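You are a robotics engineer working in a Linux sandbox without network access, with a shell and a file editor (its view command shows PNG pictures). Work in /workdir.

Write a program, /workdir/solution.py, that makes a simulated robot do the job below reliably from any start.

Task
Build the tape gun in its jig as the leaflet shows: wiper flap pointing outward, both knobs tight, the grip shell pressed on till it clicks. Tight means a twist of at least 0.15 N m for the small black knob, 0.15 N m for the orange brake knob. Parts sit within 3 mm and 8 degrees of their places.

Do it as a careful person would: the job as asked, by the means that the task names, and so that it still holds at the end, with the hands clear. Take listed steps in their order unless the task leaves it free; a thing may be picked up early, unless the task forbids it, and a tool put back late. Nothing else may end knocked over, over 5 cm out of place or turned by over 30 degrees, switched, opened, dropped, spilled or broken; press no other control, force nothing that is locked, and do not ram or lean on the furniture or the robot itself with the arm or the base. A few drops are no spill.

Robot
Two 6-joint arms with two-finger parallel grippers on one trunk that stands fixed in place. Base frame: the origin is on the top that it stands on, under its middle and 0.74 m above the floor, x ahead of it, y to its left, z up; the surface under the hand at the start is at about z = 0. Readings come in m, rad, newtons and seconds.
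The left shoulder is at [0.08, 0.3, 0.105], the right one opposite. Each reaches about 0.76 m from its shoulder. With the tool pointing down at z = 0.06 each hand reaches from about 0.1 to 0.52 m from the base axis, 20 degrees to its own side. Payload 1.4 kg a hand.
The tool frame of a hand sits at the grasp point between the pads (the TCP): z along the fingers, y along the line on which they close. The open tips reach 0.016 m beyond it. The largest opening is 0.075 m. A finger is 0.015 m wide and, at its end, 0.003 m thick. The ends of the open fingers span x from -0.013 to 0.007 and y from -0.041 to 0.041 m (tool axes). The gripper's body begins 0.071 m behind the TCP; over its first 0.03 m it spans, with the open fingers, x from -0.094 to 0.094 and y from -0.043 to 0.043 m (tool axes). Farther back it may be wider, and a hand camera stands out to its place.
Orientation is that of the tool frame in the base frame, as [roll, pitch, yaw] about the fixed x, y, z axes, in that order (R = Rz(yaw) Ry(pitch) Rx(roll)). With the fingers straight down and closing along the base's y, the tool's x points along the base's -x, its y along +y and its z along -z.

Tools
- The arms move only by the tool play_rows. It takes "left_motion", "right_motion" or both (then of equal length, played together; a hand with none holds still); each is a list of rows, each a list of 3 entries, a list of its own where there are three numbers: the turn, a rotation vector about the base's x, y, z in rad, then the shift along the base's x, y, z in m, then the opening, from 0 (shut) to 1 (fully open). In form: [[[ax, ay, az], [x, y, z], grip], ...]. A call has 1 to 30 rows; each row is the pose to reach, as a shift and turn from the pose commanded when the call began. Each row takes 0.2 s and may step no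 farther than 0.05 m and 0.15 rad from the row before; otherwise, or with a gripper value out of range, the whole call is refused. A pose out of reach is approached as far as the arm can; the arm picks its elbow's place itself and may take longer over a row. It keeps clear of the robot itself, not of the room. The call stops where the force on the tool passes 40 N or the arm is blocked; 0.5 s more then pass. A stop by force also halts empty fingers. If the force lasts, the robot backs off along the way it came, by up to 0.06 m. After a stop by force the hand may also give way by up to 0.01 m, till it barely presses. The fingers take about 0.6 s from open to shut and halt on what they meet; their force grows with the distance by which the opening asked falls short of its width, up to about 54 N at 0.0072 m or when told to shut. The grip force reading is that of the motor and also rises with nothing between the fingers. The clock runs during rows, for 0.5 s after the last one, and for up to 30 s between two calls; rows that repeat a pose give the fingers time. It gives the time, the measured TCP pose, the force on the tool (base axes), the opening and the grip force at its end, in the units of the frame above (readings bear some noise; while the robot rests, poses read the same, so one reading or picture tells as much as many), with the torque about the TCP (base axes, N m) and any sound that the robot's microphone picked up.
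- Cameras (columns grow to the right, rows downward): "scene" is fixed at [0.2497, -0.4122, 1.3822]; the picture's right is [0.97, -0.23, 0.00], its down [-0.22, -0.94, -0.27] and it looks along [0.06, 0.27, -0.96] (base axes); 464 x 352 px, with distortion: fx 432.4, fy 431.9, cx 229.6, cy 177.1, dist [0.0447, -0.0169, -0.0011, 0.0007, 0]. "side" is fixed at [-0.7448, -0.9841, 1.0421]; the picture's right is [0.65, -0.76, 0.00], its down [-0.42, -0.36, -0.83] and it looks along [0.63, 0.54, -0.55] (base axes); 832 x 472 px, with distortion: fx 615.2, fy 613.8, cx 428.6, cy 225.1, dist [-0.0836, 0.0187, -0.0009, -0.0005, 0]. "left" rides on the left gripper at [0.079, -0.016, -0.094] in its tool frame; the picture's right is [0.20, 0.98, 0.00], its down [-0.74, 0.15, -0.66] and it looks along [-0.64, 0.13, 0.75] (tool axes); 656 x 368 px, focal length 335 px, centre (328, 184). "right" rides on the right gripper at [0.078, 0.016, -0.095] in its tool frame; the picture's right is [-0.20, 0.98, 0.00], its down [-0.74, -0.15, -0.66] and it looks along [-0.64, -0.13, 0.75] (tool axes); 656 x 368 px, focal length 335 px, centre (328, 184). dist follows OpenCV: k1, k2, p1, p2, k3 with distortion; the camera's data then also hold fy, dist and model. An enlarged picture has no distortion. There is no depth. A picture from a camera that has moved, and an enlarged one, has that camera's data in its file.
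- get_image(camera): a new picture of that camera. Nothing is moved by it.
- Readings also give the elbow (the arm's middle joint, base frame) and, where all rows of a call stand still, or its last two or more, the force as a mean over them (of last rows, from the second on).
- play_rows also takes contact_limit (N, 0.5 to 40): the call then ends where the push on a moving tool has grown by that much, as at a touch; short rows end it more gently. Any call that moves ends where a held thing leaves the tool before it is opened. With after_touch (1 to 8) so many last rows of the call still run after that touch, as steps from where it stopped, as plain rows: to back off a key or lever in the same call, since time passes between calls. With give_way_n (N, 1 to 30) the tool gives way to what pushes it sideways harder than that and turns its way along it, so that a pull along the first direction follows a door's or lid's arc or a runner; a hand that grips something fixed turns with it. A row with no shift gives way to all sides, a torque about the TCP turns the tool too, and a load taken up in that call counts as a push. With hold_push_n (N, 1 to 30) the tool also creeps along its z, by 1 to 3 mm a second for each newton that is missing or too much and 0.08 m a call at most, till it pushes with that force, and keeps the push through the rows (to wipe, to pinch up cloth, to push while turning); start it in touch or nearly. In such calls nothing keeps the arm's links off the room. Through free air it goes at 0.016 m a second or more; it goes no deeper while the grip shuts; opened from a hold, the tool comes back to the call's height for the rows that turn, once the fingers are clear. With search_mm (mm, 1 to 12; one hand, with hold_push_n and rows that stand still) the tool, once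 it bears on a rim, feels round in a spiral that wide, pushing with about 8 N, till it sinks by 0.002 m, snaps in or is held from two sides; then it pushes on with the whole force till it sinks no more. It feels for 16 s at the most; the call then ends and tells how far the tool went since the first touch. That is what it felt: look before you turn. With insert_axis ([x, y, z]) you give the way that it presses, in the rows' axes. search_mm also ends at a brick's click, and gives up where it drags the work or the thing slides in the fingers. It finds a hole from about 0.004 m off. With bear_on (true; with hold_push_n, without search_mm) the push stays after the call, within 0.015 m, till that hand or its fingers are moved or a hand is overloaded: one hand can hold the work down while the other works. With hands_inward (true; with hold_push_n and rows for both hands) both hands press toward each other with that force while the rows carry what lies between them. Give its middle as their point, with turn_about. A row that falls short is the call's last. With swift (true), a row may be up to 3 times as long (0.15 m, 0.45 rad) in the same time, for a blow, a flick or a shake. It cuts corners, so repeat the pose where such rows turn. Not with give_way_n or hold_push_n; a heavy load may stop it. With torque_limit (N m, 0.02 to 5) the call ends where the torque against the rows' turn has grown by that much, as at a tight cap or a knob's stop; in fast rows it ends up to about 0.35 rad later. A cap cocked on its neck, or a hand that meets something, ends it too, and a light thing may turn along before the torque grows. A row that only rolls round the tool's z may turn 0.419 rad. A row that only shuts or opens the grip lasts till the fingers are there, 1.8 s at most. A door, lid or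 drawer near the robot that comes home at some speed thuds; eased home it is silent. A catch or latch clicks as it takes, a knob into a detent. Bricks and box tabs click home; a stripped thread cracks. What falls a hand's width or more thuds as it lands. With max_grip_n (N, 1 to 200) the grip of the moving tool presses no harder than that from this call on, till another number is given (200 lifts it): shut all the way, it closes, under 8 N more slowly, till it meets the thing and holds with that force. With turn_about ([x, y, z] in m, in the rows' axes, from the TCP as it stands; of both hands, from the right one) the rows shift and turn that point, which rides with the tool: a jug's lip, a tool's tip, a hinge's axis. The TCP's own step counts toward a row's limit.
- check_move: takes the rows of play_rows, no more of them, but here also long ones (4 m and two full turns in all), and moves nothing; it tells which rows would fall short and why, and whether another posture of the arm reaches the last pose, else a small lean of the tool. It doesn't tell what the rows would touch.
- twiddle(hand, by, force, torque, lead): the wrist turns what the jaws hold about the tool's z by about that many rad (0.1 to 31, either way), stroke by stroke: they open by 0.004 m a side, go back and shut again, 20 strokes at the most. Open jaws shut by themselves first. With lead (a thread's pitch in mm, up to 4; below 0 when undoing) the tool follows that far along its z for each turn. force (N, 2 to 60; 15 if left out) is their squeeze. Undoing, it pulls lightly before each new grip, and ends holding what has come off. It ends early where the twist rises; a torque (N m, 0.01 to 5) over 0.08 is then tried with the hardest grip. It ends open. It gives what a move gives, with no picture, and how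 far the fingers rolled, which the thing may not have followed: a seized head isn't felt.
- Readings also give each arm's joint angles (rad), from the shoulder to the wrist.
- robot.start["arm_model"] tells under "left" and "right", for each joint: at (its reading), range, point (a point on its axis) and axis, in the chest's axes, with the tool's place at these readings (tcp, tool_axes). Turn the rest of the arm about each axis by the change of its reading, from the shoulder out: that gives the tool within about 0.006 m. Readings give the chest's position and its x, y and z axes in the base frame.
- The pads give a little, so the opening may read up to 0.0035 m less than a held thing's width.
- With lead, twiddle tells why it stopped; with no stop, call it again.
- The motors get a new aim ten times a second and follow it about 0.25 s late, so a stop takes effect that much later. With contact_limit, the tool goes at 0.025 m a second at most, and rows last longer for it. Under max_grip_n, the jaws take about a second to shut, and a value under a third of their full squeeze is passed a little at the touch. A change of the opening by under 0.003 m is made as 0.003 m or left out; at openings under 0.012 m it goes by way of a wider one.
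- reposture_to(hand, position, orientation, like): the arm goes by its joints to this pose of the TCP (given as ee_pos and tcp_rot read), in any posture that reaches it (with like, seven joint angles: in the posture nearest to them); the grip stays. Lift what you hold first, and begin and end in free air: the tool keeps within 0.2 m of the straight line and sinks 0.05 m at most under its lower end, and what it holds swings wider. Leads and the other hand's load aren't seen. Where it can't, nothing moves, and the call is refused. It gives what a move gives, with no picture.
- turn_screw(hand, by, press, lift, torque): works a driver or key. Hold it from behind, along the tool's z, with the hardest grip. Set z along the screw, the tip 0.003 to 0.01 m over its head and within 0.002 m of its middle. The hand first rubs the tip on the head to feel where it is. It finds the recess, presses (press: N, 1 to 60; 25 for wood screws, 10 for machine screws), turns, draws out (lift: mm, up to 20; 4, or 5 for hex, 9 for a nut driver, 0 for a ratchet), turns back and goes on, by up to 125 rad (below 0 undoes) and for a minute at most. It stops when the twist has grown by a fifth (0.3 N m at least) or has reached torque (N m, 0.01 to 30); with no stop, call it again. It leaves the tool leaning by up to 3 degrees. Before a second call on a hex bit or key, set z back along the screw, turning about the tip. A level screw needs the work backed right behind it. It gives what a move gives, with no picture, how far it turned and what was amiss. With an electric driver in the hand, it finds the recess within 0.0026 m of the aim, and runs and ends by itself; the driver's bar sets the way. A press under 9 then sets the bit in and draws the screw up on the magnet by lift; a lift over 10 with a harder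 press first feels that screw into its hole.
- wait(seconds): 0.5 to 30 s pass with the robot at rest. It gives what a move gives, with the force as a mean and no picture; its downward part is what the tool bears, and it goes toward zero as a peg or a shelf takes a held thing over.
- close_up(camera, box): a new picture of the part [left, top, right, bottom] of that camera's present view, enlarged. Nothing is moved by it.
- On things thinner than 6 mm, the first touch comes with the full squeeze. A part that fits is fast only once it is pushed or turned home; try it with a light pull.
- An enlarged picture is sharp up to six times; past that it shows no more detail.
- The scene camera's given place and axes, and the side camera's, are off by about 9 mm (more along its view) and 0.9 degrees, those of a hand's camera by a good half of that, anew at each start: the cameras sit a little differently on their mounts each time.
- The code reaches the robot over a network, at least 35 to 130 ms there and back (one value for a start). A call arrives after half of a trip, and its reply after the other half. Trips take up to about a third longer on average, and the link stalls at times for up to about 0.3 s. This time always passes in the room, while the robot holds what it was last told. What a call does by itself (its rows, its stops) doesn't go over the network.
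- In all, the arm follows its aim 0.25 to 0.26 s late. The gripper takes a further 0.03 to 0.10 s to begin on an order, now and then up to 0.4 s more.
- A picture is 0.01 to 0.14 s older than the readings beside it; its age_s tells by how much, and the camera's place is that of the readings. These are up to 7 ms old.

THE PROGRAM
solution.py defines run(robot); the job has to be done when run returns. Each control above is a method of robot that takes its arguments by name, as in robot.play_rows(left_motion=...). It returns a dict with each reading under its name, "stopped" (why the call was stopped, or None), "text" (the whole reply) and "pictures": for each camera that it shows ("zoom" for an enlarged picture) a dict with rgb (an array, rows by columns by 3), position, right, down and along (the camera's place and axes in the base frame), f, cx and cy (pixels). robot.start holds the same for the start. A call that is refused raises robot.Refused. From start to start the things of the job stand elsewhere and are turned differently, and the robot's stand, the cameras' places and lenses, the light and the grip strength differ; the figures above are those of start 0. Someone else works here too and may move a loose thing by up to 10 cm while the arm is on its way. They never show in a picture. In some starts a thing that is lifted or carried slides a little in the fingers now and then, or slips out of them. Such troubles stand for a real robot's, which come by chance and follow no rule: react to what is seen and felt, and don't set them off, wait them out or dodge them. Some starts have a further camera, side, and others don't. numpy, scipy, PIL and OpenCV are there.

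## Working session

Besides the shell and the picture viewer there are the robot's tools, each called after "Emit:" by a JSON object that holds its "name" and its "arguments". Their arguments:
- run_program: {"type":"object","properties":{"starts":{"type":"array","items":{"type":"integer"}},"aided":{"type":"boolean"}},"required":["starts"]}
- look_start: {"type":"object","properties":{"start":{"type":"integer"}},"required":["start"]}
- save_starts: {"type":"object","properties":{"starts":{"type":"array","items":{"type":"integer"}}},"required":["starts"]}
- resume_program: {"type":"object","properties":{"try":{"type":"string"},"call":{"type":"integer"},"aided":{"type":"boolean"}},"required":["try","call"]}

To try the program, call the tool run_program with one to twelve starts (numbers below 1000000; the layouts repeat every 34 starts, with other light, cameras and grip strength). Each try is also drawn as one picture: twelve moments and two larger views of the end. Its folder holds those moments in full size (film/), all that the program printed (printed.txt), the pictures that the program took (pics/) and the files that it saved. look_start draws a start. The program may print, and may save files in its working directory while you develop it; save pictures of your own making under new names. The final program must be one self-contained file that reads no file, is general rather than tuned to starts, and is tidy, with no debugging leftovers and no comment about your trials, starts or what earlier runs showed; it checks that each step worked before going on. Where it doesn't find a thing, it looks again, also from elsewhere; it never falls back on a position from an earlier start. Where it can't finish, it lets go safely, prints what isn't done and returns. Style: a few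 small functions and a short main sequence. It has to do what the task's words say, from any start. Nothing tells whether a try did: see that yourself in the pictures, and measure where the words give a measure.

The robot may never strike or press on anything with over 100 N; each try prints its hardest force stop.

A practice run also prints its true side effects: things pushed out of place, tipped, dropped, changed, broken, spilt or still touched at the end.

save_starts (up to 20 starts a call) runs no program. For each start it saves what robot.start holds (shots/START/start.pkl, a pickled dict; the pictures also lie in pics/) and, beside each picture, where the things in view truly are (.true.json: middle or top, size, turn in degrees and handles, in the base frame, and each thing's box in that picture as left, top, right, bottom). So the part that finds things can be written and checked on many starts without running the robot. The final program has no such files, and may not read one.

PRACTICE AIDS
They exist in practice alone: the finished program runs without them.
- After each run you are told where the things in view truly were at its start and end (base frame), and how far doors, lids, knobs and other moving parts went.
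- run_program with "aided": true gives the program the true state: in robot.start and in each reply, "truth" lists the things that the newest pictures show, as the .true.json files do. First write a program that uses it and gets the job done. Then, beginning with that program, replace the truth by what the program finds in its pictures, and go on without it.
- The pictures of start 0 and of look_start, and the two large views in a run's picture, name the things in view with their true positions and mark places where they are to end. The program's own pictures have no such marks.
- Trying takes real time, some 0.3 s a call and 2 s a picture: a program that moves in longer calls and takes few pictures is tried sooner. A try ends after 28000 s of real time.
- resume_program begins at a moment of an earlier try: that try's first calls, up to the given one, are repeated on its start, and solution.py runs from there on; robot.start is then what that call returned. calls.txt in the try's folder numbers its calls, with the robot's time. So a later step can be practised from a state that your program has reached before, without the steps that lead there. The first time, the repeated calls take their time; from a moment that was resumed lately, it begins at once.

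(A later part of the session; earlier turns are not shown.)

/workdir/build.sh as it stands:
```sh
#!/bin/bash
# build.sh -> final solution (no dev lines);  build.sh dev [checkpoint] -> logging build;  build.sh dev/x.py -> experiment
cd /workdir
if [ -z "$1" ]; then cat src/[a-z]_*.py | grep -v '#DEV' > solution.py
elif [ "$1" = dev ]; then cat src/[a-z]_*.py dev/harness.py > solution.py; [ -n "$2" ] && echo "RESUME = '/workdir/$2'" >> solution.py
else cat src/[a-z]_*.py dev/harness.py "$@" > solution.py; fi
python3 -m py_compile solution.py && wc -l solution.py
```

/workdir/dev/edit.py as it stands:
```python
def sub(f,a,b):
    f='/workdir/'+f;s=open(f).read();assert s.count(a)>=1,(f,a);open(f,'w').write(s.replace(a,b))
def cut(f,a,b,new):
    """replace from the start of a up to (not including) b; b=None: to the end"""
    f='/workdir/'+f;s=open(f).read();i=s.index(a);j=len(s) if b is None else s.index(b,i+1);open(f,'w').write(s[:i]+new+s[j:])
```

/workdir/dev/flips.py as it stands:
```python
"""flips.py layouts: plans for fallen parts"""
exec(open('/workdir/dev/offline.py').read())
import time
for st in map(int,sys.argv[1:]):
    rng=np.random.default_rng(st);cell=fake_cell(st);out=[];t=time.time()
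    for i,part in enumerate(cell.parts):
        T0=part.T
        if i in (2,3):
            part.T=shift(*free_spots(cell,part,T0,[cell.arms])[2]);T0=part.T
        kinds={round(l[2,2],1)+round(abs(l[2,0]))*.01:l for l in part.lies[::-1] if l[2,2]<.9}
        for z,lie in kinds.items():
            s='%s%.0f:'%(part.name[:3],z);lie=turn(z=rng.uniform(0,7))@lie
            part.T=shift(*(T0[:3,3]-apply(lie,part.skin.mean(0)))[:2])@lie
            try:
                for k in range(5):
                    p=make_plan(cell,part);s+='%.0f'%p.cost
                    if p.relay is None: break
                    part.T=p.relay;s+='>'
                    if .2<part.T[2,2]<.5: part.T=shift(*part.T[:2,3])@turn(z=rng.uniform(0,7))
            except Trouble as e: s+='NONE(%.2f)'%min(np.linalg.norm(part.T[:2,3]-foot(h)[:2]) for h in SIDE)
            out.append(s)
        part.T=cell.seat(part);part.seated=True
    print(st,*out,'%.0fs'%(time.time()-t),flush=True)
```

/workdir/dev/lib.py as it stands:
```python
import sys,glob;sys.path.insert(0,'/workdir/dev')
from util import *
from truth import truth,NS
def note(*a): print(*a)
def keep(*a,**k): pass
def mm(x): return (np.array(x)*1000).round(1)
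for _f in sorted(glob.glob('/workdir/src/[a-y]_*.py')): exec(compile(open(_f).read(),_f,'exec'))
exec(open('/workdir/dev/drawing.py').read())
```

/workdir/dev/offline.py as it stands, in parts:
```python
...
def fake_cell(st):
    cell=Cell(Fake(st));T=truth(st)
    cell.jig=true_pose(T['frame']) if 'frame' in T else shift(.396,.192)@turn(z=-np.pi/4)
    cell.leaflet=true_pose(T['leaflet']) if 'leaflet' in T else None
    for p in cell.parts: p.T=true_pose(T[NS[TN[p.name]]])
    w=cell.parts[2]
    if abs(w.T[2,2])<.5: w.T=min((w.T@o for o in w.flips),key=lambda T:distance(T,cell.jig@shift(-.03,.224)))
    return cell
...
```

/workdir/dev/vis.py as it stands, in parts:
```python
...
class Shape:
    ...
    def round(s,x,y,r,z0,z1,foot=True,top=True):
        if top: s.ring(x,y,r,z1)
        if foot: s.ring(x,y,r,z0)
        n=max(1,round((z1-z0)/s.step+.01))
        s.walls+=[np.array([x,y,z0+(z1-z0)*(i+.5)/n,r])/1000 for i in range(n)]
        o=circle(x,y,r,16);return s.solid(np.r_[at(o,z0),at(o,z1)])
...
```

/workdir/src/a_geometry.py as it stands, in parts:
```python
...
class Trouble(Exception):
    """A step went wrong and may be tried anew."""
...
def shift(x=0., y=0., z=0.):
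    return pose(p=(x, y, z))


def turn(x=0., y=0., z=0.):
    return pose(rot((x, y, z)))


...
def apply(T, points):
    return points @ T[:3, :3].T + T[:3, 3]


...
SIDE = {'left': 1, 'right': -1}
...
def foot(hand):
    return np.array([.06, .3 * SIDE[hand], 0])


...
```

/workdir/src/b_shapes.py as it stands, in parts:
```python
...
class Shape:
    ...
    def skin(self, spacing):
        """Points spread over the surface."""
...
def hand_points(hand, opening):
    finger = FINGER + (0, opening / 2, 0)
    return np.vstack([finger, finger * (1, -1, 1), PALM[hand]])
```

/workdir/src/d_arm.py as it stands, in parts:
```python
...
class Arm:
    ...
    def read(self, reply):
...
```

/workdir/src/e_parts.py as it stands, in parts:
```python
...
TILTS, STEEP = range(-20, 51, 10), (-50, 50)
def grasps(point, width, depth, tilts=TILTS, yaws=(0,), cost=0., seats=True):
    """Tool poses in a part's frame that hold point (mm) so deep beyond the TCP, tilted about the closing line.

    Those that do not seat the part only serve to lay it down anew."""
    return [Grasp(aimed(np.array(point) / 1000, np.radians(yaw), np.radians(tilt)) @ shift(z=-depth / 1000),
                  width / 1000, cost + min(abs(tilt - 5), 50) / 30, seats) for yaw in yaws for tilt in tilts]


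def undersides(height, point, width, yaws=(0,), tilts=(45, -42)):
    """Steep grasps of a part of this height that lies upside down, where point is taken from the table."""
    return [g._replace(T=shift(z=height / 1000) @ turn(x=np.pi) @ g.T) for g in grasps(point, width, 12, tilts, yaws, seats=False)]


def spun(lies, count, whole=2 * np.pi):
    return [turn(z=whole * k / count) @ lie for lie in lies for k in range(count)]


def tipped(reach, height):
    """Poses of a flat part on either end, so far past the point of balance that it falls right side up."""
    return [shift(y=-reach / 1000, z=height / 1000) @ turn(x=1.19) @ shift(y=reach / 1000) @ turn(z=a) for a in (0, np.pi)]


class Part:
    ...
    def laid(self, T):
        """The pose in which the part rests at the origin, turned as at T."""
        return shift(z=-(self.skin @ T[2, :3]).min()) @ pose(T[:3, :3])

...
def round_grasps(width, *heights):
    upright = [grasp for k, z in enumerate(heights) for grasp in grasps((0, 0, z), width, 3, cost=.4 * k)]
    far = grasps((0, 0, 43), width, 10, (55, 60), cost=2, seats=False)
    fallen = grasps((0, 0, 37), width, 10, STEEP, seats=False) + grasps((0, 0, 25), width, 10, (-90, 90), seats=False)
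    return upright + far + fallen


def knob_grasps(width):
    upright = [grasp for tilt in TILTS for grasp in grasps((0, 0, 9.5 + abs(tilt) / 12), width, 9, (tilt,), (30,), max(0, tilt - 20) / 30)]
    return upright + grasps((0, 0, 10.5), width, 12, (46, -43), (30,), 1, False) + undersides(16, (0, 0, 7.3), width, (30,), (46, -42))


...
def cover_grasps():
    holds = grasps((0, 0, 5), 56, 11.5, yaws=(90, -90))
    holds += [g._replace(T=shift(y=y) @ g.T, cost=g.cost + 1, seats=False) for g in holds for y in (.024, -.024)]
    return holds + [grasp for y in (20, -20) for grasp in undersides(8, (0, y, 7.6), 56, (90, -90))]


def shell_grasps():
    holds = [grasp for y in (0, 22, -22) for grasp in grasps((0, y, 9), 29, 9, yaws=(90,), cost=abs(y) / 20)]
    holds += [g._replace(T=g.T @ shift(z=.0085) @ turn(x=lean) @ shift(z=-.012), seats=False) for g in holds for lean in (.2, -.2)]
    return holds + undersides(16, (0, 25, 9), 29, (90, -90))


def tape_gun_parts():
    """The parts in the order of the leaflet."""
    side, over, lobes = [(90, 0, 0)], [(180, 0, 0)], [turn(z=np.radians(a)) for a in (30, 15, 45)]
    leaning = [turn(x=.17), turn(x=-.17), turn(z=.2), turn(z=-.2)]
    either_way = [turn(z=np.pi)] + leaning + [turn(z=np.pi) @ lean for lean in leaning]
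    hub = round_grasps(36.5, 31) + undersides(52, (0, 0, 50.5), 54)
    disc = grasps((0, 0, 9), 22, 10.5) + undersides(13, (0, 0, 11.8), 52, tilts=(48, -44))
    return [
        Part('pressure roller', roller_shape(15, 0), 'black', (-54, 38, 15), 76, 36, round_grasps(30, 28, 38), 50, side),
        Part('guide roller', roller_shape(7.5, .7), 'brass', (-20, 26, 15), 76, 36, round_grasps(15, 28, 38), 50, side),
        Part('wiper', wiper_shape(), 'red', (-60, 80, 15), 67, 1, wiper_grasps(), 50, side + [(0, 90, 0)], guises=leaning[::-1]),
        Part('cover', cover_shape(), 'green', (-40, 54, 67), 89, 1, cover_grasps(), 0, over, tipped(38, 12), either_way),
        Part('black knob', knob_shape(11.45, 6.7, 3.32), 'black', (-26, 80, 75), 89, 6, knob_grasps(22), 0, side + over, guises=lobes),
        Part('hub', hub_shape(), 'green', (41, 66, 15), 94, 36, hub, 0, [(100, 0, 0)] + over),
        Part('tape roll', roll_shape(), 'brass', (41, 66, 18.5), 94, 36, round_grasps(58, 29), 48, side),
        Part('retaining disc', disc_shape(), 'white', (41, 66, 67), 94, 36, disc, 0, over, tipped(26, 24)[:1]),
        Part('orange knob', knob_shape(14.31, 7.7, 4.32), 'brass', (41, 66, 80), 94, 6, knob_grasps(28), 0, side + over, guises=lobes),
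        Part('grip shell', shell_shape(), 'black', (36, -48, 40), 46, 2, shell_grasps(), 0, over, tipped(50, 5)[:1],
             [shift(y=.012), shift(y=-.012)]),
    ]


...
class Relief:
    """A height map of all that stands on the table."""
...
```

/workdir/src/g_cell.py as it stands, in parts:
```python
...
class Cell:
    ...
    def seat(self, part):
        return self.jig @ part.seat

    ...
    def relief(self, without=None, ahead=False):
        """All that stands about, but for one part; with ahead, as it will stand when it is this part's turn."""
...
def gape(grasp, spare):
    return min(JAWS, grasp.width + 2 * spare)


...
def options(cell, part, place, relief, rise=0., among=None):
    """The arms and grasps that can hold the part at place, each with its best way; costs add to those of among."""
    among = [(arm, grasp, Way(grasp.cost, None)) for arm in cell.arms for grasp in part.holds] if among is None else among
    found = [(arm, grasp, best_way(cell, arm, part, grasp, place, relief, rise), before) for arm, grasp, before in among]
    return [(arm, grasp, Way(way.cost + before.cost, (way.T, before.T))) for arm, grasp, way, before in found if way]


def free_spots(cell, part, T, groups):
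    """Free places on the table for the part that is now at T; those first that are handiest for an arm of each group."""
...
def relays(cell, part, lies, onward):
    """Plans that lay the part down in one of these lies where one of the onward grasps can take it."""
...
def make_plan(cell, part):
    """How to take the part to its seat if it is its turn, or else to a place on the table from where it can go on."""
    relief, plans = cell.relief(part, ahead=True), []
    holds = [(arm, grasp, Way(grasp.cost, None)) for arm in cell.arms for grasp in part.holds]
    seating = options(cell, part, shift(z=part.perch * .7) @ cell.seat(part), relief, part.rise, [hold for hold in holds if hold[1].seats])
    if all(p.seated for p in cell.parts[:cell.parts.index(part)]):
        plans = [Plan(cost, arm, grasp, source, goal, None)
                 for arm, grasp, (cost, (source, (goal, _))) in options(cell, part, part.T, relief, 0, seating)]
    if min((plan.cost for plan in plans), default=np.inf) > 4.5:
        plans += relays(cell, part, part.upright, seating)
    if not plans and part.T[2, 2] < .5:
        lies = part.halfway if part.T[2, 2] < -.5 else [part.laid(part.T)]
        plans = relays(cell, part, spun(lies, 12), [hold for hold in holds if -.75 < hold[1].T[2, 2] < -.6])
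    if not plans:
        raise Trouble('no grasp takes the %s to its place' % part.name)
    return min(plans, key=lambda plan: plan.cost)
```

```bash
cd /workdir && cat src/c_vision.py src/f_finding.py dev/offline.py dev/harness.py
```

```text
# ---------------------------------------------------------------- measuring by edges

class Photo:
    def __init__(self, picture):
        self.rgb, self.f = picture['rgb'], picture['f']
        self.centre = np.array([picture['cx'], picture['cy']]) - .5
        self.size = np.array(self.rgb.shape[1::-1])
        u, _, v = np.linalg.svd(np.array([picture['right'], picture['down'], picture['along']]).T)
        self.T = pose(u @ v, picture['position'])
        self.zoom = 1.
        smooth = cv2.GaussianBlur((self.rgb / np.float32(255)) ** .75 * 255, (0, 0), .7)
        gx, gy = (cv2.Scharr(smooth, cv2.CV_32F, *d) / 32 for d in ((1, 0), (0, 1)))
        self.slopes = np.dstack([(gx * gx - gy * gy).mean(2), (2 * gx * gy).mean(2)])

    def project(self, points):
        return points[..., :2] / np.maximum(points[..., 2:], 1e-3) * self.f + self.centre

    def outline(self, shape, T, covers=()):
        """The edge points in view of a shape at T in the camera: in the shape, in the picture, and their normals."""
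        eye = inv(T)[:3, 3]
        points, tangents = shape.edges(eye)
        seen = apply(T, points)
        uv = self.project(seen)
        ok = (seen[:, 2] > .02) & (uv > 2).all(1) & (uv < self.size - 3).all(1)
        ok[ok] = ~shape.hides(points[ok], eye)
        for cover, place, grow in covers:
            ok[ok] = ~cover.hides(apply(inv(place), seen[ok]), inv(place)[:3, 3], grow)
        if ok.any():  # Edges that fall together in the picture count once.
            cell = max(1.5, .0009 * self.f / np.median(seen[ok, 2]))
            ok = np.flatnonzero(ok)[np.unique(np.round(uv[ok] / cell) @ (1, 4096), return_index=True)[1]]
        along = self.project(seen[ok] + 1e-4 * tangents[ok] @ T[:3, :3].T) - uv[ok]
        return points[ok], uv[ok], along[:, ::-1] * (1, -1) / np.maximum(np.linalg.norm(along, axis=1, keepdims=True), 1e-9)

    def nearest_edges(self, uv, normals, reach):
        """How far along each normal the picture has an edge, and how sure that is."""
        steps = np.arange(-np.ceil(reach) - 1, np.ceil(reach) + 1.1, .5)
        g = cv2.remap(self.slopes, np.float32(uv[:, None] + steps[:, None] * normals[:, None]), None, cv2.INTER_LINEAR)
        nx, ny = normals[:, :1], normals[:, 1:]
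        g = np.sqrt(np.maximum(0, g[..., 0] * (nx * nx - ny * ny) + g[..., 1] * 2 * nx * ny))
        before, middle, after, steps = g[:, :-4], g[:, 2:-2], g[:, 4:], steps[2:-2]
        sure = ((middle >= g[:, 1:-3]) & (middle > g[:, 3:-1])) * middle ** 2 / (middle ** 2 + 16)
        best = np.arange(len(uv)), (sure * np.sqrt(middle) * np.exp(-1.5 * (steps / reach) ** 2)).argmax(1)
        a, b, c = before[best], middle[best], after[best]
        return steps[best[1]] + np.clip((a - c) / np.minimum(2 * (a - 2 * b + c), -1e-6), -.6, .6), sure[best]

    def jacobian(self, T, points, normals):
        seen = apply(T, points)
        g = np.c_[normals, -(normals * seen[:, :2]).sum(1) / seen[:, 2]] * self.f / seen[:, 2:] @ T[:3, :3]
        return np.c_[g, np.cross(points, g)]

    def slide(self, shape, T, span, covers=()):
        """Slides the outline over the picture by up to span pixels; gives the best score and pose."""
        _, uv, normals = self.outline(shape, T, covers)
        if len(uv) < 8:
            return 0., T
        bins = np.round(np.arctan2(normals[:, 1], normals[:, 0]) / np.pi * 8).astype(int) % 8
        width = 2 * span + 1
        total = np.zeros((width, width), np.float32)
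        for b in np.unique(bins):
            edges = np.maximum(0, self.slopes @ np.float32([np.cos(b * np.pi / 4), np.sin(b * np.pi / 4)]))
            edges = np.pad(cv2.GaussianBlur(edges / (edges + 60), (0, 0), 1.5), span, constant_values=.15)
            for u, v in uv[bins == b].round().astype(int):
                total += edges[v:v + width, u:u + width]
        best = np.array(np.unravel_index(total.argmax(), total.shape))[::-1] - span
        old, new = (np.r_[uv.mean(0) + d - self.centre, self.f] for d in (0, best))
        return total.max() / len(uv), pose(rot(np.cross(old, new) / np.linalg.norm(old) / np.linalg.norm(new))) @ T


Fit = namedtuple('Fit', 'T information share count')


def fit(photos, shape, T, trust, reaches, covers=(), prior=None):
    """Moves the shape's pose T in the camera till its edges lie on those of the photos."""
    prior = T if prior is None else prior
    for reach in reaches:
        rows = []
        for photo in photos:
            points, uv, normals = photo.outline(shape, T, covers)
            if len(uv):
                k = photo.zoom ** .5
                offsets, sure = photo.nearest_edges(uv, normals, reach * k)
                rows.append((photo.jacobian(T, points, normals) / k, offsets / k, sure))
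        if not rows:
            return Fit(T, np.zeros((6, 6)), 0., 0)
        J, offsets, sure = (np.concatenate(column) for column in zip(*rows))
        pull, step = trust @ untwist(inv(T) @ prior), np.zeros(6)
        for k in .6, .45, .3, .3:
            w = sure / (1 + ((offsets - J @ step) / (k * reach)) ** 2) ** 2 / max(1, reach / 2) ** 2
            information = J.T * w @ J
            step = np.linalg.solve(information + trust, J.T * w @ offsets + pull)
        T = T @ twist(step)
    return Fit(T, information, float(np.mean(sure * (abs(offsets - J @ step) < 1))), len(offsets))


WIDE, NARROW = (10, 8, 6, 5, 4, 3, 3, 2, 2), (3, 3, 2, 2, 1.5)


def best_fit(fits):
    """The fit that agrees best with the photo, where one with few edges in view counts for less."""
    most = max(found.count for found in fits) + 1
    return max(fits, key=lambda found: found.share * np.sqrt(found.count / most))


def polished(photo, shape, starts, trust, covers, guises):
    """The best fit from these starts and from others, scattered about the first of them and about the best so far."""
    attempt = lambda T: fit([photo], shape, photo.slide(shape, T, 24, covers)[1], trust, NARROW, covers)
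    found, random = best_fit([attempt(T) for T in starts]), np.random.default_rng(0)
    middle = shift(*np.vstack(shape.solids).mean(0))
    spread = np.linalg.cholesky(np.linalg.inv(adjoint(middle).T @ trust @ adjoint(middle) / 9 + weights(*[.002] * 3, *[.06] * 3)))
    for k in range(90):
        if k > 20 and found.share > .92 - .003 * k:
            break
        T = (starts[0], found.T, found.T @ guises[k // 3 % len(guises)])[k % 3]
        found = best_fit([found, attempt(T @ middle @ twist(spread @ random.normal(size=6)) @ inv(middle))])
    return found


# ---------------------------------------------------------------- finding things by colour

# Shades as log(red / green), log(green / blue) and log(green), each less that of the table.
SHADES = [('table', 0, 0, 0), ('table', 0, 0, -.35), ('wood', .07, .32, .25), ('wood', .07, .28, -.05),
          ('yellow', .12, .9, .2), ('yellow', .2, 1.2, -.3), ('orange', .22, .45, .1), ('orange', .28, .42, -.5),
          ('orange', .45, .6, -.1), ('orange', .6, .7, -.6), ('red', .9, 0, -.6), ('red', .7, 0, -1),
          ('green', -.75, -.05, .1), ('green', -.65, 0, -.6), ('white', -.08, -.18, .4), ('grey', -.13, -.23, -.15),
          ('black', -.05, -.15, -.7), ('black', -.02, -.08, -1.2)]
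CODE = dict(table=0, wood=1, yellow=2, orange=4, red=8, green=16, white=32, grey=64, black=128)
CODE.update(amber=1 | 4, brass=1 | 2 | 4, dark=64 | 128, neutral=32 | 64 | 128, any=255)


def top_view(pictures):
    """One photo that looks straight down from the camera of these pictures, at a millimetre to the pixel.

    The later pictures are enlarged parts of the first, and are brought to its brightness."""
    x, y, z = pictures[0]['position']
    view = dict(position=(x, y, z), right=(0, -1, 0), down=(-1, 0, 0), along=(0, 0, -1), f=z * 1000,
                cx=(.8 - y) * 1000, cy=(.95 - x) * 1000)
    lens = lambda p: np.array([[p['f'], 0, p['cx'] - .5], [0, p['f'], p['cy'] - .5], [0, 0, 1]]) @ [p['right'], p['down'], p['along']]
    warp = lambda p, image: cv2.warpPerspective(image, lens(view) @ np.linalg.inv(lens(p)), (1600, 1100))
    whole = warp(pictures[0], np.maximum(pictures[0]['rgb'], 1))
    view['rgb'] = whole.copy()
    for picture in pictures[1:]:
        tile, inside = warp(picture, picture['rgb']), warp(picture, np.full(picture['rgb'].shape[:2], 255, np.uint8)) == 255
        if inside.any():
            gain = np.median((whole[inside][::7] + 1.) / (tile[inside][::7] + 1.), axis=0)
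            view['rgb'][inside] = np.clip(tile[inside] * gain, 1, 255)
    return Photo(view)


def colour_codes(rgb):
    """The code of each pixel's colour."""
    r, g, b = np.log(rgb + np.float32(12)).transpose(2, 0, 1)
    tones = np.dstack([r - g, g - b, .4 * g])
    tan = (abs(tones[..., 0] - .12) < .15) & (abs(tones[..., 1] - .35) < .2)
    tones -= np.median(tones[tan][::5], axis=0) if tan.any() else 0
    shades = np.float32([s[1:] for s in SHADES]) * np.float32([1, 1, .4])
    nearest = np.array([(row @ shades.T - (shades ** 2).sum(1) / 2).argmax(1) for row in tones])
    return np.uint8([CODE[s[0]] for s in SHADES])[nearest] * cv2.erode(np.uint8(rgb.any(2)), np.ones((7, 7)))


def sketch(photo, shape, T, colour, border):
    """The colour codes that a shape at T would show, and the corner of this sketch in the photo."""
    T = inv(photo.T) @ T
    faces = [(corners, colour) for corners in shape.solids]
    faces += [(corners, own) for corners, own in shape.patches if (inv(T)[2, 3] > corners[0, 2]) == (corners[0, 2] > 0)]
    faces = [(np.clip(photo.project(apply(T, corners)), -500, photo.size + 500), own) for corners, own in faces]
    corner = np.min([uv.min(0) for uv, _ in faces], axis=0).astype(int) - border
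    size = np.max([uv.max(0) for uv, _ in faces], axis=0).astype(int) + border + 1 - corner
    codes = np.zeros(size[::-1], np.uint8)
    for uv, own in faces:
        cv2.fillConvexPoly(codes, cv2.convexHull(np.int32((uv - corner) * 16)), CODE[own], shift=4)
    return codes, corner


def window(image, corner, size):
    return cv2.warpAffine(image, np.float32([[1, 0, -corner[0]], [0, 1, -corner[1]]]), tuple(map(int, size)), flags=cv2.INTER_NEAREST)


def blank(photo, codes, shape, T, colour, margin):
    """Takes out of the codes what a known shape explains."""
    drawn, corner = sketch(photo, shape, T, colour, margin)
    for code in np.unique(drawn)[1:]:
        mask = cv2.dilate(np.uint8(drawn == code), np.ones((2 * margin + 1,) * 2, np.uint8))
        codes &= ~(window(mask, -corner, photo.size) * code)


def likeness(photo, codes, shape, T, colour, span):
    """How well the colours fit the shape within span pixels of T, and where they fit best."""
    drawn, corner = sketch(photo, shape, T, colour, 6)
    seen = window(codes, corner - span, np.array(drawn.shape[::-1]) + 2 * span)
    grown = [cv2.dilate(np.uint8(drawn > 0), np.ones((k, k), np.uint8)) for k in (3, 11)]
    around = grown[1] - grown[0]
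    areas = {code: (drawn == code).sum() for code in np.unique(drawn) if 0 < code < 255}
    score = -.5 * cv2.matchTemplate(np.float32(seen & (255 - CODE[colour]) > 0), np.float32(around / around.sum()), cv2.TM_CCORR)
    for code, area in areas.items():
        pattern = (drawn == code) / np.sqrt(area) / np.sqrt(list(areas.values())).sum()
        pattern = pattern - (code == CODE[colour]) * around / around.sum()
        score = score + cv2.matchTemplate(np.float32(seen & code > 0), np.float32(pattern), cv2.TM_CCORR)
    v, u = np.array(np.unravel_index(score.argmax(), score.shape)) - span
    scale = 1 - apply(T, np.vstack(shape.solids))[:, 2].mean() / photo.T[2, 3]
    return score.max(), shift(-v * scale / 1000, -u * scale / 1000) @ T


def best_match(photo, codes, shape, colour, lies, floor=lambda p: 0., doubt=lambda T: 0.):
    """The score and the pose of the best likeness over all blobs of this colour; lies are the poses to try."""
    blobs = cv2.morphologyEx(np.uint8(codes & CODE[colour] > 0), cv2.MORPH_OPEN, np.ones((2, 2), np.uint8))
    _, _, stats, middles = cv2.connectedComponentsWithStats(cv2.dilate(blobs, np.ones((5, 5), np.uint8)))
    corners = np.vstack(shape.solids)
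    reach = np.ptp(corners, axis=0).max() * 1000
    best = 0., None
    for (_, _, width, height, area), uv in zip(stats[1:], middles[1:]):
        if not reach ** 2 / 16 < area < reach ** 2 * 6 + 5000:
            continue
        ray = photo.T[:3, :3] @ np.r_[(uv - photo.centre) / photo.f, 1]
        level = lambda z: photo.T[:3, 3] + ray * (photo.T[2, 3] - z)
        for lie in lies:
            middle = apply(lie, corners.min(0) + np.ptp(corners, axis=0) / 2)
            T = shift(*level(middle[2] + floor(level(middle[2]))) - middle) @ lie
            score, T = likeness(photo, codes, shape, T, colour, int(.4 * max(width, height, reach)))
            best = max(best, (score - .08 * (lie[2, 2] < .9) - doubt(T), T), key=lambda m: m[0])
    return best


def resting(T, height, tilt):
    """The trust in the pose T of a thing that lies on the table, whose height and tilt may be off by so much."""
    move = adjoint(pose(T[:3, :3]))
    return move.T @ weights(.01, .01, height, tilt, tilt, .2) @ move


def refined(photo, shape, T):
    """The fit of a resting shape, moved along the table till its edges agree with the photo."""
    found = fit([photo], shape, inv(photo.T) @ T, resting(T, 1e-5, 1e-4), WIDE[3:])
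    return found._replace(T=photo.T @ found.T)


exec(open('/workdir/dev/lib.py').read())
class Fake:
    def __init__(s,st): s.start=pickle.load(open(f'/workdir/shots/{st if st<40 else st%34}/start.pkl','rb'))
def fake_cell(st):
    cell=Cell(Fake(st));T=truth(st)
    cell.jig=true_pose(T['frame']) if 'frame' in T else shift(.396,.192)@turn(z=-np.pi/4)
    cell.leaflet=true_pose(T['leaflet']) if 'leaflet' in T else None
    for p in cell.parts: p.T=true_pose(T[NS[TN[p.name]]])
    w=cell.parts[2]
    if abs(w.T[2,2])<.5: w.T=min((w.T@o for o in w.flips),key=lambda T:distance(T,cell.jig@shift(-.03,.224)))
    return cell
def load_scene(run,k=1):
    d=pickle.load(open(run+'/scene%d.pkl'%k,'rb'))
    for p in d['tiles']: p['rgb']=cv2.imdecode(p['png'],1)
    f=Fake.__new__(Fake);f.start=d['reading']
    return top_view(d['tiles']),Cell(f)
def shot_scene(st):
    c=fake_cell(st);p=dict(c.robot.start['pictures']['scene'])
    K=np.array([[p['f'],0,p['cx']-.5],[0,p['fy'],p['cy']-.5],[0,0,1]]);K2=K.copy();K2[1,1]=p['f']
    p['rgb']=cv2.undistort(p['rgb'],K,np.array(p['dist']),None,K2)
    return top_view([p]),[a.q for a in c.arms]
def mkphoto(d):
    p=Photo(dict(rgb=cv2.imdecode(d['png'],1),f=d['f'],cx=d['centre'][0]+.5,cy=d['centre'][1]+.5,right=(1,0,0),down=(0,1,0),along=(0,0,1),position=(0,0,0)));p.zoom=d['zoom'];return p
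def hovers(name=None):
    for f in sorted(glob.glob('/workdir/runs/025_*/hover.pkl')):
        for h in pickle.load(open(f,'rb')):
            if name in (None,h['name']): h['run']=f.split('/')[-2];yield h
lut=np.zeros((256,3),np.uint8)
for k,v in {0:(120,100,70),1:(200,170,100),2:(255,255,0),4:(255,128,0),8:(255,0,0),16:(0,200,100),32:(255,255,255),64:(128,128,140),128:(0,0,0)}.items(): lut[k]=v
def saved_fits(pattern='029_*',tags=None):
    for run in sorted(glob.glob('/workdir/runs/'+pattern)):
        last=None
        for f in sorted(glob.glob(run+'/fits/*.pkl')):
            d=pickle.load(open(f,'rb'))
            if d['tag'] not in('jig','held'): last=d['tag']
            d['part']=last;d['id']=run.split('start')[1]+':'+str(int(f[-7:-4]))
            if d['tag']!='jig' and (tags is None or last in tags):
                cs=[]
                for solids,T,g in d['covers']:
                    s=Shape()
                    for c in solids: s.hull(c*1000)
                    cs.append((s,T,g))
                d['covers']=cs;yield d
def replays(pattern='029_*',tags=None):
    """saved fits together with their base photo"""
    logs={}
    for d in saved_fits(pattern,tags):
        st,k=d['id'].split(':');run=glob.glob('/workdir/runs/'+pattern.split('_')[0]+'_start'+st)[0]
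        if run not in logs:
            import re
            logs[run]=(loadlog(run),{int(m[2]):int(m[1]) for m in re.finditer(r'\[(\d+)\]\s+fit (\d+)',open(run+'/log.txt').read())})
        log,ns=logs[run];n=ns[int(k)]
        e=[e for e in log if e['call']=='get_image' and e['n']<=n and e['kw']['camera']!='scene'][-1]
        d['photo']=Photo(loadpic(e['file']));d['zoomed']=mkphoto(d)
        if d['tag']=='held':
            d['view']=d['covers'][0][1];d['held']=inv(twist(np.array(d['kw']['d'])))@inv(d['view'])@d['T']
        yield d


# ---------------------------------------------------------------- dev harness
import json as _json, pickle as _pickle, os as _os, sys as _sys, time as _time, traceback as _tb
np.set_printoptions(precision=4, suppress=True, linewidth=170)
_sys.path.insert(0, '/workdir/dev')
from truth import NS
exec(open('/workdir/dev/drawing.py').read())
_log = open('log.txt', 'w'); _state = dict(n=0, k=0, truth={}, t0=_time.time())
def note(*a): print('[%d]' % _state['n'], *a, file=_log, flush=True)
def keep(tag, photo, shape, found, covers=(), **kw):
    _state['k'] += 1
    note('   fit', _state['k'], tag, 'share %.2f n %d' % (found.share, found.count), *['%s %s' % (k, (np.array(v) * 1000).round(1)) for k, v in kw.items()])
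    _os.makedirs('fits', exist_ok=True)
    _pickle.dump(dict(tag=tag, png=cv2.imencode('.png', photo.rgb)[1], f=photo.f, centre=photo.centre, zoom=photo.zoom, T=found.T, share=found.share, covers=[(c.solids, T, g) for c, T, g in covers], kw=kw), open('fits/%03d.pkl' % _state['k'], 'wb'))
    cv2.imwrite('fits/%03d.jpg' % _state['k'], draw(photo, shape, found.T, covers, k=1.5)[::-1, ::-1, ::-1])
class Logged:
    def __init__(s, robot):
        s.r = robot; s.start = robot.start; s.Refused = robot.Refused; s.f = open('log.jsonl', 'w'); s.w('start', {}, robot.start)
    def w(s, name, kw, r):
        for t in r.get('truth', []): _state['truth'][t['name']] = t
        d = {k: v for k, v in r.items() if k not in ('pictures', 'arm_model')}
        _state['last'] = d
        if 'left_opening' in d: _state['reading'] = d
        s.f.write(_json.dumps({'n': _state['n'], 'call': name, 'kw': kw, 'r': d}, default=lambda o: o.tolist() if hasattr(o, 'tolist') else str(o)) + '\n'); s.f.flush()
    def __getattr__(s, name):
        def f(**kw):
            _state['n'] += 1
            r = getattr(s.r, name)(**kw); s.w(name, kw, r); return r
        return f
def _start():
    return _os.getcwd().split('start')[-1].split('_')[0]
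def checkpoint(cell, tag):
    d = dict(n=_state['n'], arms=[{k: v for k, v in a.__dict__.items() if k not in ('robot', 'load')} for a in cell.arms],
             loads=[a.load and (a.load[0].name,) + tuple(a.load[1:]) for a in cell.arms],
             parts=[(p.T, p.seated) for p in cell.parts], cell={k: v for k, v in cell.__dict__.items() if k not in ('robot', 'arms', 'parts', 'failed', 'trying')}, extra=[(p.upset, p.missed_at) for p in cell.parts], failed=[(a.hand, T) for a, T in cell.failed])
    _pickle.dump(d, open('ck_%s.pkl' % tag.replace(' ', '_'), 'wb')); note('checkpoint', tag, 'real %.0f' % (_time.time() - _state['t0']))
def restore(cell, path):
    d = _pickle.load(open(path, 'rb')); _state['n'] = d['n']; cell.__dict__.update(d['cell'])
    cell.failed = [(cell.arms[h == 'right'], T) for h, T in d.get('failed', [])]
    for p, e in zip(cell.parts, d.get('extra', [])): p.upset, p.missed_at = bool(e[0]) and not p.seated, e[1]
    for p, (T, s) in zip(cell.parts, d['parts']): p.T, p.seated = T, s
    for a, v, l in zip(cell.arms, d['arms'], d['loads']):
        a.rests = 0; a.parked = False; a.__dict__.update(v); a.load = l and Load([p for p in cell.parts if p.name == l[0]][0], *l[1:])
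def from_truth(cell):
    from truth import truth
    T = truth(int(_start()))
    cell.jig = true_pose(T['frame']); cell.leaflet = true_pose(T['leaflet']) if 'leaflet' in T else None
    for p in cell.parts: p.T = true_pose(T[NS[TN[p.name]]])
def mm(x): return (np.array(x) * 1000).round(1)
def truth_of(part, cell):
    t = _state['truth'].get(TN[part.name])
    if t is None: return ''
    f = _state['truth'].get('tape gun frame')
    return 'true %s yaw %s tilt %s' % (mm((inv(true_pose(f)) @ true_pose(t) - part.seat)[:3, 3]), t['yaw'], t['tilt']) if f else ''
def said(r): return [l for l in r['text'].split('\n') if not l.startswith(('left_', 'right_', 'chest'))]
def keep_scene(pictures):
    _state['scenes'] = _state.get('scenes', 0) + 1
    ps = [dict({k: v for k, v in p.items() if k != 'rgb'}, png=cv2.imencode('.png', p['rgb'])[1]) for p in pictures]
    _pickle.dump(dict(tiles=ps, last=_state['last'], reading=_state.get('reading')), open('scene%d.pkl' % _state['scenes'], 'wb'))
RESUME = None
def resumed(cell, todo):
    if not RESUME: return todo
    restore(cell, RESUME)
    for a in cell.arms: a.read(cell.robot.start) if a.hand + '_opening' in cell.robot.start else None
    k = sum(p.seated for p in cell.parts)
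    return todo[k if 'ck_on' not in RESUME else k - 1:]
```

```bash
cd /workdir && time python3 dev/flips.py 0 2 7
```

```text
0 pre0:8>0 gui0:NONE(0.22) wip0:5>9>1 wip0:3>6>1 cov-1:10>2 bla-1:NONE(0.51) bla0:NONE(0.52) hub-1:6>4>1 hub-0:6>5>0 tap0:3>0 ret-1:NONE(0.25) ora-1:NONE(0.18) ora0:8 gri-1:NONE(0.46) 15s
2 pre0:3>0 gui0:NONE(0.44) wip0:5>4>1 wip0:3>4>1 cov-1:NONE(0.35) bla-1:NONE(0.37) bla0:6>3 hub-1:5>3>0 hub-0:5>3>0 tap0:5>0 ret-1:NONE(0.27) ora-1:NONE(0.17) ora0:13>11>0 gri-1:NONE(0.46) 12s
7 pre0:6>0 gui0:NONE(0.32) wip0:4>9>1 wip0:3>4>1 cov-1:5>1 bla-1:NONE(0.28) bla0:7 hub-1:7>5>1 hub-0:9>6>1 tap0:4>1 ret-1:NONE(0.17) ora-1:NONE(0.45) ora0:7>1 gri-1:NONE(0.29) 15s
real	0m43.215s
user	0m42.268s
sys	0m1.118s
```

```bash
cd /workdir && cat > dev/flipdbg.py <<'E'
exec(open('/workdir/dev/offline.py').read())
cell=fake_cell(2)
def low(arm,T,g):
    p=apply(T,hand_points(arm.hand,gape(g,.007)));return p[:,2].min()*1000
arm=cell.arms[0]
for i in (1,3,4,7,8,9):
    part=cell.parts[i]
    print(part.name)
    lies={round(l[2,2],1):l for l in part.lies[::-1]}
    for k,h in enumerate(part.halfway): lies['half%d'%k]=h
    for z,lie in lies.items():
        out=[]
        for gi,g in enumerate(part.holds):
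            best=None
            for s in part.turns:
                T=lie@s@g.T
                if T[2,2]<-.3 and abs(T[2,1])<.3:
                    r=(round(low(arm,T,g),1),round(np.degrees(np.arctan2(-T[2,0],-T[2,2]))))
                    if best is None or r>best: best=r
            if best and (abs(best[1])>35): out.append('%d:%s/%s'%(gi,best[1],best[0]))
        print('  ',z,*out)
E
python3 dev/flipdbg.py
```

```text
guide roller
   0.0 0:70/-54.7 4:-70/-56.5 5:-60/-38.4 6:-50/-18.9 7:-40/-6.5 8:70/-54.7 12:-70/-56.5 13:-60/-38.4 14:-50/-18.9 15:-40/-6.5 18:40/-0.3 19:-40/-1.2
   1.0 6:40/14.8 7:50/10.1 14:40/24.8 15:50/20.1 16:55/17.8 17:60/6.1 18:-50/15.1 19:50/23.6
   half0 0:70/-54.7 4:-70/-56.5 5:-60/-38.4 6:-50/-18.9 7:-40/-6.5 8:70/-54.7 12:-70/-56.5 13:-60/-38.4 14:-50/-18.9 15:-40/-6.5 18:40/-0.3 19:-40/-1.2
cover
   -1.0 48:45/1.0 49:-42/0.3 50:45/1.0 51:-42/0.3 52:45/1.0 53:-42/0.3 54:45/1.0 55:-42/0.3
   1.0 6:40/-1.7 7:50/-7.4 14:40/-1.7 15:50/-7.4 28:40/-1.7 29:40/-1.7 30:50/-7.4 31:50/-7.4 44:40/-1.7 45:40/-1.7 46:50/-7.4 47:50/-7.4
   half0 0:48/41.1 1:58/17.3 2:68/-5.8 10:-68/-8.6 11:-58/11.2 12:-48/32.1 13:-38/41.7 16:48/63.4 17:48/18.8 18:58/39.5 19:58/-5.0 20:68/16.5 21:68/-28.1 36:-68/13.7 37:-68/-30.9 38:-58/33.5 39:-58/-11.1 40:-48/54.4 41:-48/9.8 42:-38/64.0 43:-38/19.5 48:-67/-26.1 51:70/-30.0 52:-67/11.1 55:70/7.1
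   half1 2:-68/-8.6 3:-58/11.2 4:-48/32.1 5:-38/41.7 8:48/41.1 9:58/17.3 10:68/-5.8 20:-68/-30.9 21:-68/13.7 22:-58/-11.1 23:-58/33.5 24:-48/9.8 25:-48/54.4 26:-38/19.5 27:-38/64.0 32:48/18.8 33:48/63.4 34:58/-5.0 35:58/39.5 36:68/-28.1 37:68/16.5 49:70/7.1 50:-67/11.1 53:70/-30.0 54:-67/-26.1
black knob
   -1.0 10:46/-0.2 11:-42/-0.9
   0.0 0:70/-49.5 4:-70/-51.1 5:-60/-32.0 6:-50/-11.6 7:-40/1.5 8:-44/3.1 9:47/4.3 10:-44/3.1 11:48/3.6
   1.0 6:40/4.3 7:50/-0.3 8:46/4.0 9:-43/3.2
   half0 0:70/-49.5 4:-70/-51.1 5:-60/-32.0 6:-50/-11.6 7:-40/1.5 8:-44/3.1 9:47/4.3 10:-44/3.1 11:48/3.6
retaining disc
   -1.0 8:48/3.8 9:-44/3.3
   1.0 6:40/1.6 7:50/-4.0
   half0 0:48/42.8 1:58/19.6 2:68/-3.0 3:-58/13.0 4:-48/33.8 5:-38/43.3 8:-64/-0.5 9:68/-5.2
orange knob
   -1.0 10:46/-0.2 11:-42/-0.9
   0.0 0:70/-46.8 4:-70/-48.4 5:-60/-29.3 6:-50/-8.9 7:-40/4.2 8:-44/5.8 9:47/7.0 10:-44/5.8 11:48/6.3
   1.0 6:40/4.3 7:50/-0.3 8:46/4.0 9:-43/3.2
   half0 0:70/-46.8 4:-70/-48.4 5:-60/-29.3 6:-50/-8.9 7:-40/4.2 8:-44/5.8 9:47/7.0 10:-44/5.8 11:48/6.3
grip shell
   -1.0 72:45/2.0 73:-42/1.3 74:45/2.0 75:-42/1.3
   1.0 6:40/0.4 7:50/-5.0 14:40/0.4 15:50/-5.0 22:40/0.4 23:50/-5.0 36:41/-0.5 37:41/-0.5 38:51/-4.5 39:51/-8.6 52:41/-0.5 53:41/-0.5 54:51/-4.5 55:51/-8.6 68:41/-0.5 69:41/-0.5 70:51/-4.5 71:51/-8.6
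   half0 0:48/45.1 1:58/21.6 2:68/-1.1 3:-58/15.5 4:-48/36.0 5:-38/45.4 8:48/65.5 9:58/42.0 10:68/19.3 11:-58/-4.9 12:-48/15.6 13:-38/25.0 16:48/24.6 17:58/1.2 18:-68/16.5 19:-58/35.9 20:-48/56.5 21:-38/65.8 24:49/45.3 25:49/41.3 26:59/22.0 27:59/18.6 28:69/-0.9 29:69/-3.3 30:-59/11.3 31:-59/11.3 32:-49/30.7 33:-49/30.7 34:-39/44.4 35:-39/44.4 40:49/65.7 41:49/61.8 42:59/42.4 43:59/39.0 44:69/19.5 45:69/17.1 46:-59/-9.2 47:-59/-9.2 48:-49/10.3 49:-49/10.3 50:-39/24.0 51:-39/24.0 56:49/24.9 57:49/20.9 58:59/1.5 59:59/-1.8 60:-69/13.6 61:-69/13.6 62:-59/31.7 63:-59/31.7 64:-49/51.1 65:-49/51.1 66:-39/64.9 67:-39/64.9 72:-67/-24.1 73:70/18.4 74:-67/22.3 75:70/-28.1
```

```bash
cd /workdir && cat > dev/flipdbg2.py <<'E'
exec(open('/workdir/dev/offline.py').read())
i=int(sys.argv[1]);zwant=float(sys.argv[2])
for st in map(int,sys.argv[3:]):
    rng=np.random.default_rng(st);cell=fake_cell(st)
    for p in cell.parts[:i]: p.T=cell.seat(p);p.seated=True
    part=cell.parts[i];T0=part.T
    if i in (2,3): T0=shift(*free_spots(cell,part,T0,[cell.arms])[2])
    lie=[l for l in part.lies if abs(l[2,2]-zwant)<.3][0]
    now=cell.relief(part);out=[]
    for a in np.arange(6)*.55:
        l=turn(z=a)@lie
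        part.T=shift(*(T0[:3,3]-apply(l,part.skin.mean(0)))[:2])@l
        taking=options(cell,part,part.T,now)
        free=options(cell,part,part.T,Relief([]))
        try: c='%.0f'%make_plan(cell,part).cost
        except Trouble: c='X'
        out.append('%d/%d:%s'%(len(taking),len(free),c))
    print(st,T0[:2,3].round(2),[round(np.linalg.norm(T0[:2,3]-foot(h)[:2]),2) for h in SIDE],*out,flush=True)
E
python3 dev/flipdbg2.py 9 -1 0 2 7 3 4 5; python3 dev/flipdbg2.py 3 -1 0 2 7 3
```

```text
0 [ 0.5  -0.14] [np.float64(0.62), np.float64(0.46)] 5/5:5 0/6:X 0/4:X 0/2:X 0/2:X 1/2:13
2 [ 0.51 -0.39] [np.float64(0.82), np.float64(0.46)] 4/4:6 1/2:X 0/2:X 0/2:X 2/2:5 4/4:6
7 [ 0.35 -0.28] [np.float64(0.65), np.float64(0.29)] 3/4:6 0/5:X 1/2:13 2/2:14 2/2:13 4/4:7
3 [ 0.14 -0.4 ] [np.float64(0.71), np.float64(0.13)] 2/3:6 1/3:X 1/2:X 1/3:X 0/2:X 3/3:5
4 [ 0.56 -0.44] [np.float64(0.89), np.float64(0.52)] 0/4:X 2/2:5 2/2:5 2/2:5 2/2:5 0/0:X
5 [ 0.42 -0.15] [np.float64(0.58), np.float64(0.4)] 4/6:5 0/6:X 0/5:X 5/5:5 2/2:7 2/4:5
0 [0.26 0.2 ] [np.float64(0.22), np.float64(0.54)] 5/7:8 3/6:11 0/2:X 3/7:13 7/7:8 4/6:10
2 [ 0.36 -0.48] [np.float64(0.84), np.float64(0.35)] 0/4:X 0/2:X 0/2:X 1/2:X 3/4:10 1/5:X
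7 [0.32 0.26] [np.float64(0.26), np.float64(0.62)] 3/7:6 3/5:11 1/2:X 2/2:16 4/6:5 2/8:11
3 [0.26 0.1 ] [np.float64(0.28), np.float64(0.45)] 5/6:9 2/6:11 2/2:11 6/8:8 6/7:9 6/7:6
```

```bash
cd /workdir && python3 - <<'E'
import sys;sys.path.insert(0,'dev')
from edit import *
f='src/e_parts.py'
cut(f,'def undersides(','def spun(','''def undersides(height, point, width, yaw=0):
    """Grasps of a part of this height that lies upside down, where point is taken from the table: two steep ones
    that point toward yaw, to turn it over, and plain ones to shift it."""
    holds = grasps(point, width, 12, (46,), (yaw,)) + grasps(point, width, 12, (-42,), (yaw + 180,))
    holds += grasps((0, 0, point[2] - 2), width, 12, (0, 20), (yaw, yaw + 180))
    return [g._replace(T=shift(z=height / 1000) @ turn(x=np.pi) @ g.T, seats=False) for g in holds]


''')
sub(f,"turn(x=1.19)","turn(x=1.25)")
sub(f,"fallen = grasps((0, 0, 37), width, 10, STEEP, seats=False)","fallen = grasps((0, 0, 37), width, 12, STEEP, seats=False)")
sub(f,"undersides(16, (0, 0, 7.3), width, (30,), (46, -42))","undersides(16, (0, 0, 8.5), width, 30)")
sub(f,"return holds + [grasp for y in (20, -20) for grasp in undersides(8, (0, y, 7.6), 56, (90, -90))]","return holds + undersides(8, (0, 22, 7.8), 56, -90) + undersides(8, (0, -22, 7.8), 56, 90)[:2]")
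sub(f,"undersides(16, (0, 25, 9), 29, (90, -90))","undersides(16, (0, 25, 9), 29, -90)")
sub(f,"undersides(13, (0, 0, 11.8), 52, tilts=(48, -44))","undersides(13, (0, 0, 11.8), 52)")
sub(f,"tipped(38, 12)","tipped(38, 5)")
sub(f,"tipped(26, 24)","tipped(26, 24)")
sub(f,"tipped(50, 5)","tipped(50, 3)")
f='src/g_cell.py'
cut(f,"    if not plans and part.T[2, 2] < .5:\n","    if not plans:\n        raise Trouble('no grasp",'''    steep = lambda sign: [hold for hold in holds if .6 < sign * hold[1].T[2, 2] < .77]
    if not plans and part.T[2, 2] < -.5:
        plans = relays(cell, part, spun(part.halfway, 12), steep(-1))
    if not plans and part.T[2, 2] < .5:
        plans = relays(cell, part, spun([part.laid(part.T)], 12), steep(1 if part.T[2, 2] < -.5 else -1))
''')
E
./build.sh dev; python3 dev/flipdbg.py | cut -c1-400 | grep -v "^   1.0" ; cat dev/lib.py | head -20
```

```text
1914 solution.py
guide roller
   0.0 0:70/-54.7 4:-70/-56.5 5:-60/-38.4 6:-50/-18.9 7:-40/-6.5 8:70/-54.7 12:-70/-56.5 13:-60/-38.4 14:-50/-18.9 15:-40/-6.5 18:40/1.2 19:-40/0.4
   half0 0:70/-54.7 4:-70/-56.5 5:-60/-38.4 6:-50/-18.9 7:-40/-6.5 8:70/-54.7 12:-70/-56.5 13:-60/-38.4 14:-50/-18.9 15:-40/-6.5 18:40/1.2 19:-40/0.4
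cover
   -1.0 48:46/1.2 49:-42/0.5 54:46/1.2 55:-42/0.5
   half0 0:52/26.4 1:62/2.8 2:72/-20.9 10:-72/-21.5 11:-62/-2.3 12:-52/18.3 13:-42/35.0 16:52/49.1 17:52/3.6 18:62/25.5 19:62/-20.0 20:72/1.9 21:72/-43.7 36:-72/1.3 37:-72/-44.3 38:-62/20.5 39:-62/-25.1 40:-52/41.1 41:-52/-4.5 42:-42/57.8 43:-42/12.3 54:-62/15.8 55:66/11.5
   half1 2:-72/-21.5 3:-62/-2.3 4:-52/18.3 5:-42/35.0 8:52/26.4 9:62/2.8 10:72/-20.9 20:-72/-44.3 21:-72/1.3 22:-62/-25.1 23:-62/20.5 24:-52/-4.5 25:-52/41.1 26:-42/12.3 27:-42/57.8 32:52/3.6 33:52/49.1 34:62/-20.0 35:62/25.5 36:72/-43.7 37:72/1.9 48:-62/15.8 49:66/11.5
black knob
   -1.0 10:46/1.0 11:-42/0.3
   0.0 0:70/-49.5 4:-70/-51.1 5:-60/-32.0 6:-50/-11.6 7:-40/1.5 8:-44/3.1 9:47/4.3 10:-44/3.1 11:48/3.6 13:-70/-50.1 15:-70/-50.1
   half0 0:70/-49.5 4:-70/-51.1 5:-60/-32.0 6:-50/-11.6 7:-40/1.5 8:-44/3.1 9:47/4.3 10:-44/3.1 11:48/3.6 13:-70/-50.1 15:-70/-50.1
retaining disc
   -1.0 8:46/4.6 9:-42/3.9
   half0 0:51/34.8 1:61/11.6 2:71/-11.5 3:-62/6.1 4:-52/26.6 5:-42/43.2 8:-62/2.9 9:66/-1.5
orange knob
   -1.0 10:46/1.0 11:-42/0.3
   0.0 0:70/-46.8 4:-70/-48.4 5:-60/-29.3 6:-50/-8.9 7:-40/4.2 8:-44/5.8 9:47/7.0 10:-44/5.8 11:48/6.3 13:-70/-47.4 15:-70/-47.4
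   half0 0:70/-46.8 4:-70/-48.4 5:-60/-29.3 6:-50/-8.9 7:-40/4.2 8:-44/5.8 9:47/7.0 10:-44/5.8 11:48/6.3 13:-70/-47.4 15:-70/-47.4
grip shell
   -1.0 72:46/2.0 73:-42/1.3
   half0 0:52/35.4 1:62/12.2 2:72/-11.0 3:-62/7.2 4:-52/27.4 5:-42/43.8 8:52/56.3 9:62/33.1 10:72/9.8 11:-62/-13.7 12:-52/6.5 13:-42/22.9 16:52/14.6 17:62/-8.7 18:-72/9.2 19:-62/28.1 20:-52/48.3 21:-42/64.7 24:52/35.9 25:52/32.0 26:62/12.6 27:62/9.6 28:72/-10.9 29:72/-12.9 30:-62/3.4 31:-62/3.4 32:-52/22.4 33:-52/22.4 34:-42/42.4 35:-42/42.4 40:52/56.8 41:52/52.8 42:62/33.5 43:62/30.4 44:72/10.0 4
import sys,glob;sys.path.insert(0,'/workdir/dev')
from util import *
from truth import truth,NS
def note(*a): print(*a)
def keep(*a,**k): pass
def mm(x): return (np.array(x)*1000).round(1)
for _f in sorted(glob.glob('/workdir/src/[a-y]_*.py')): exec(compile(open(_f).read(),_f,'exec'))
exec(open('/workdir/dev/drawing.py').read())
```

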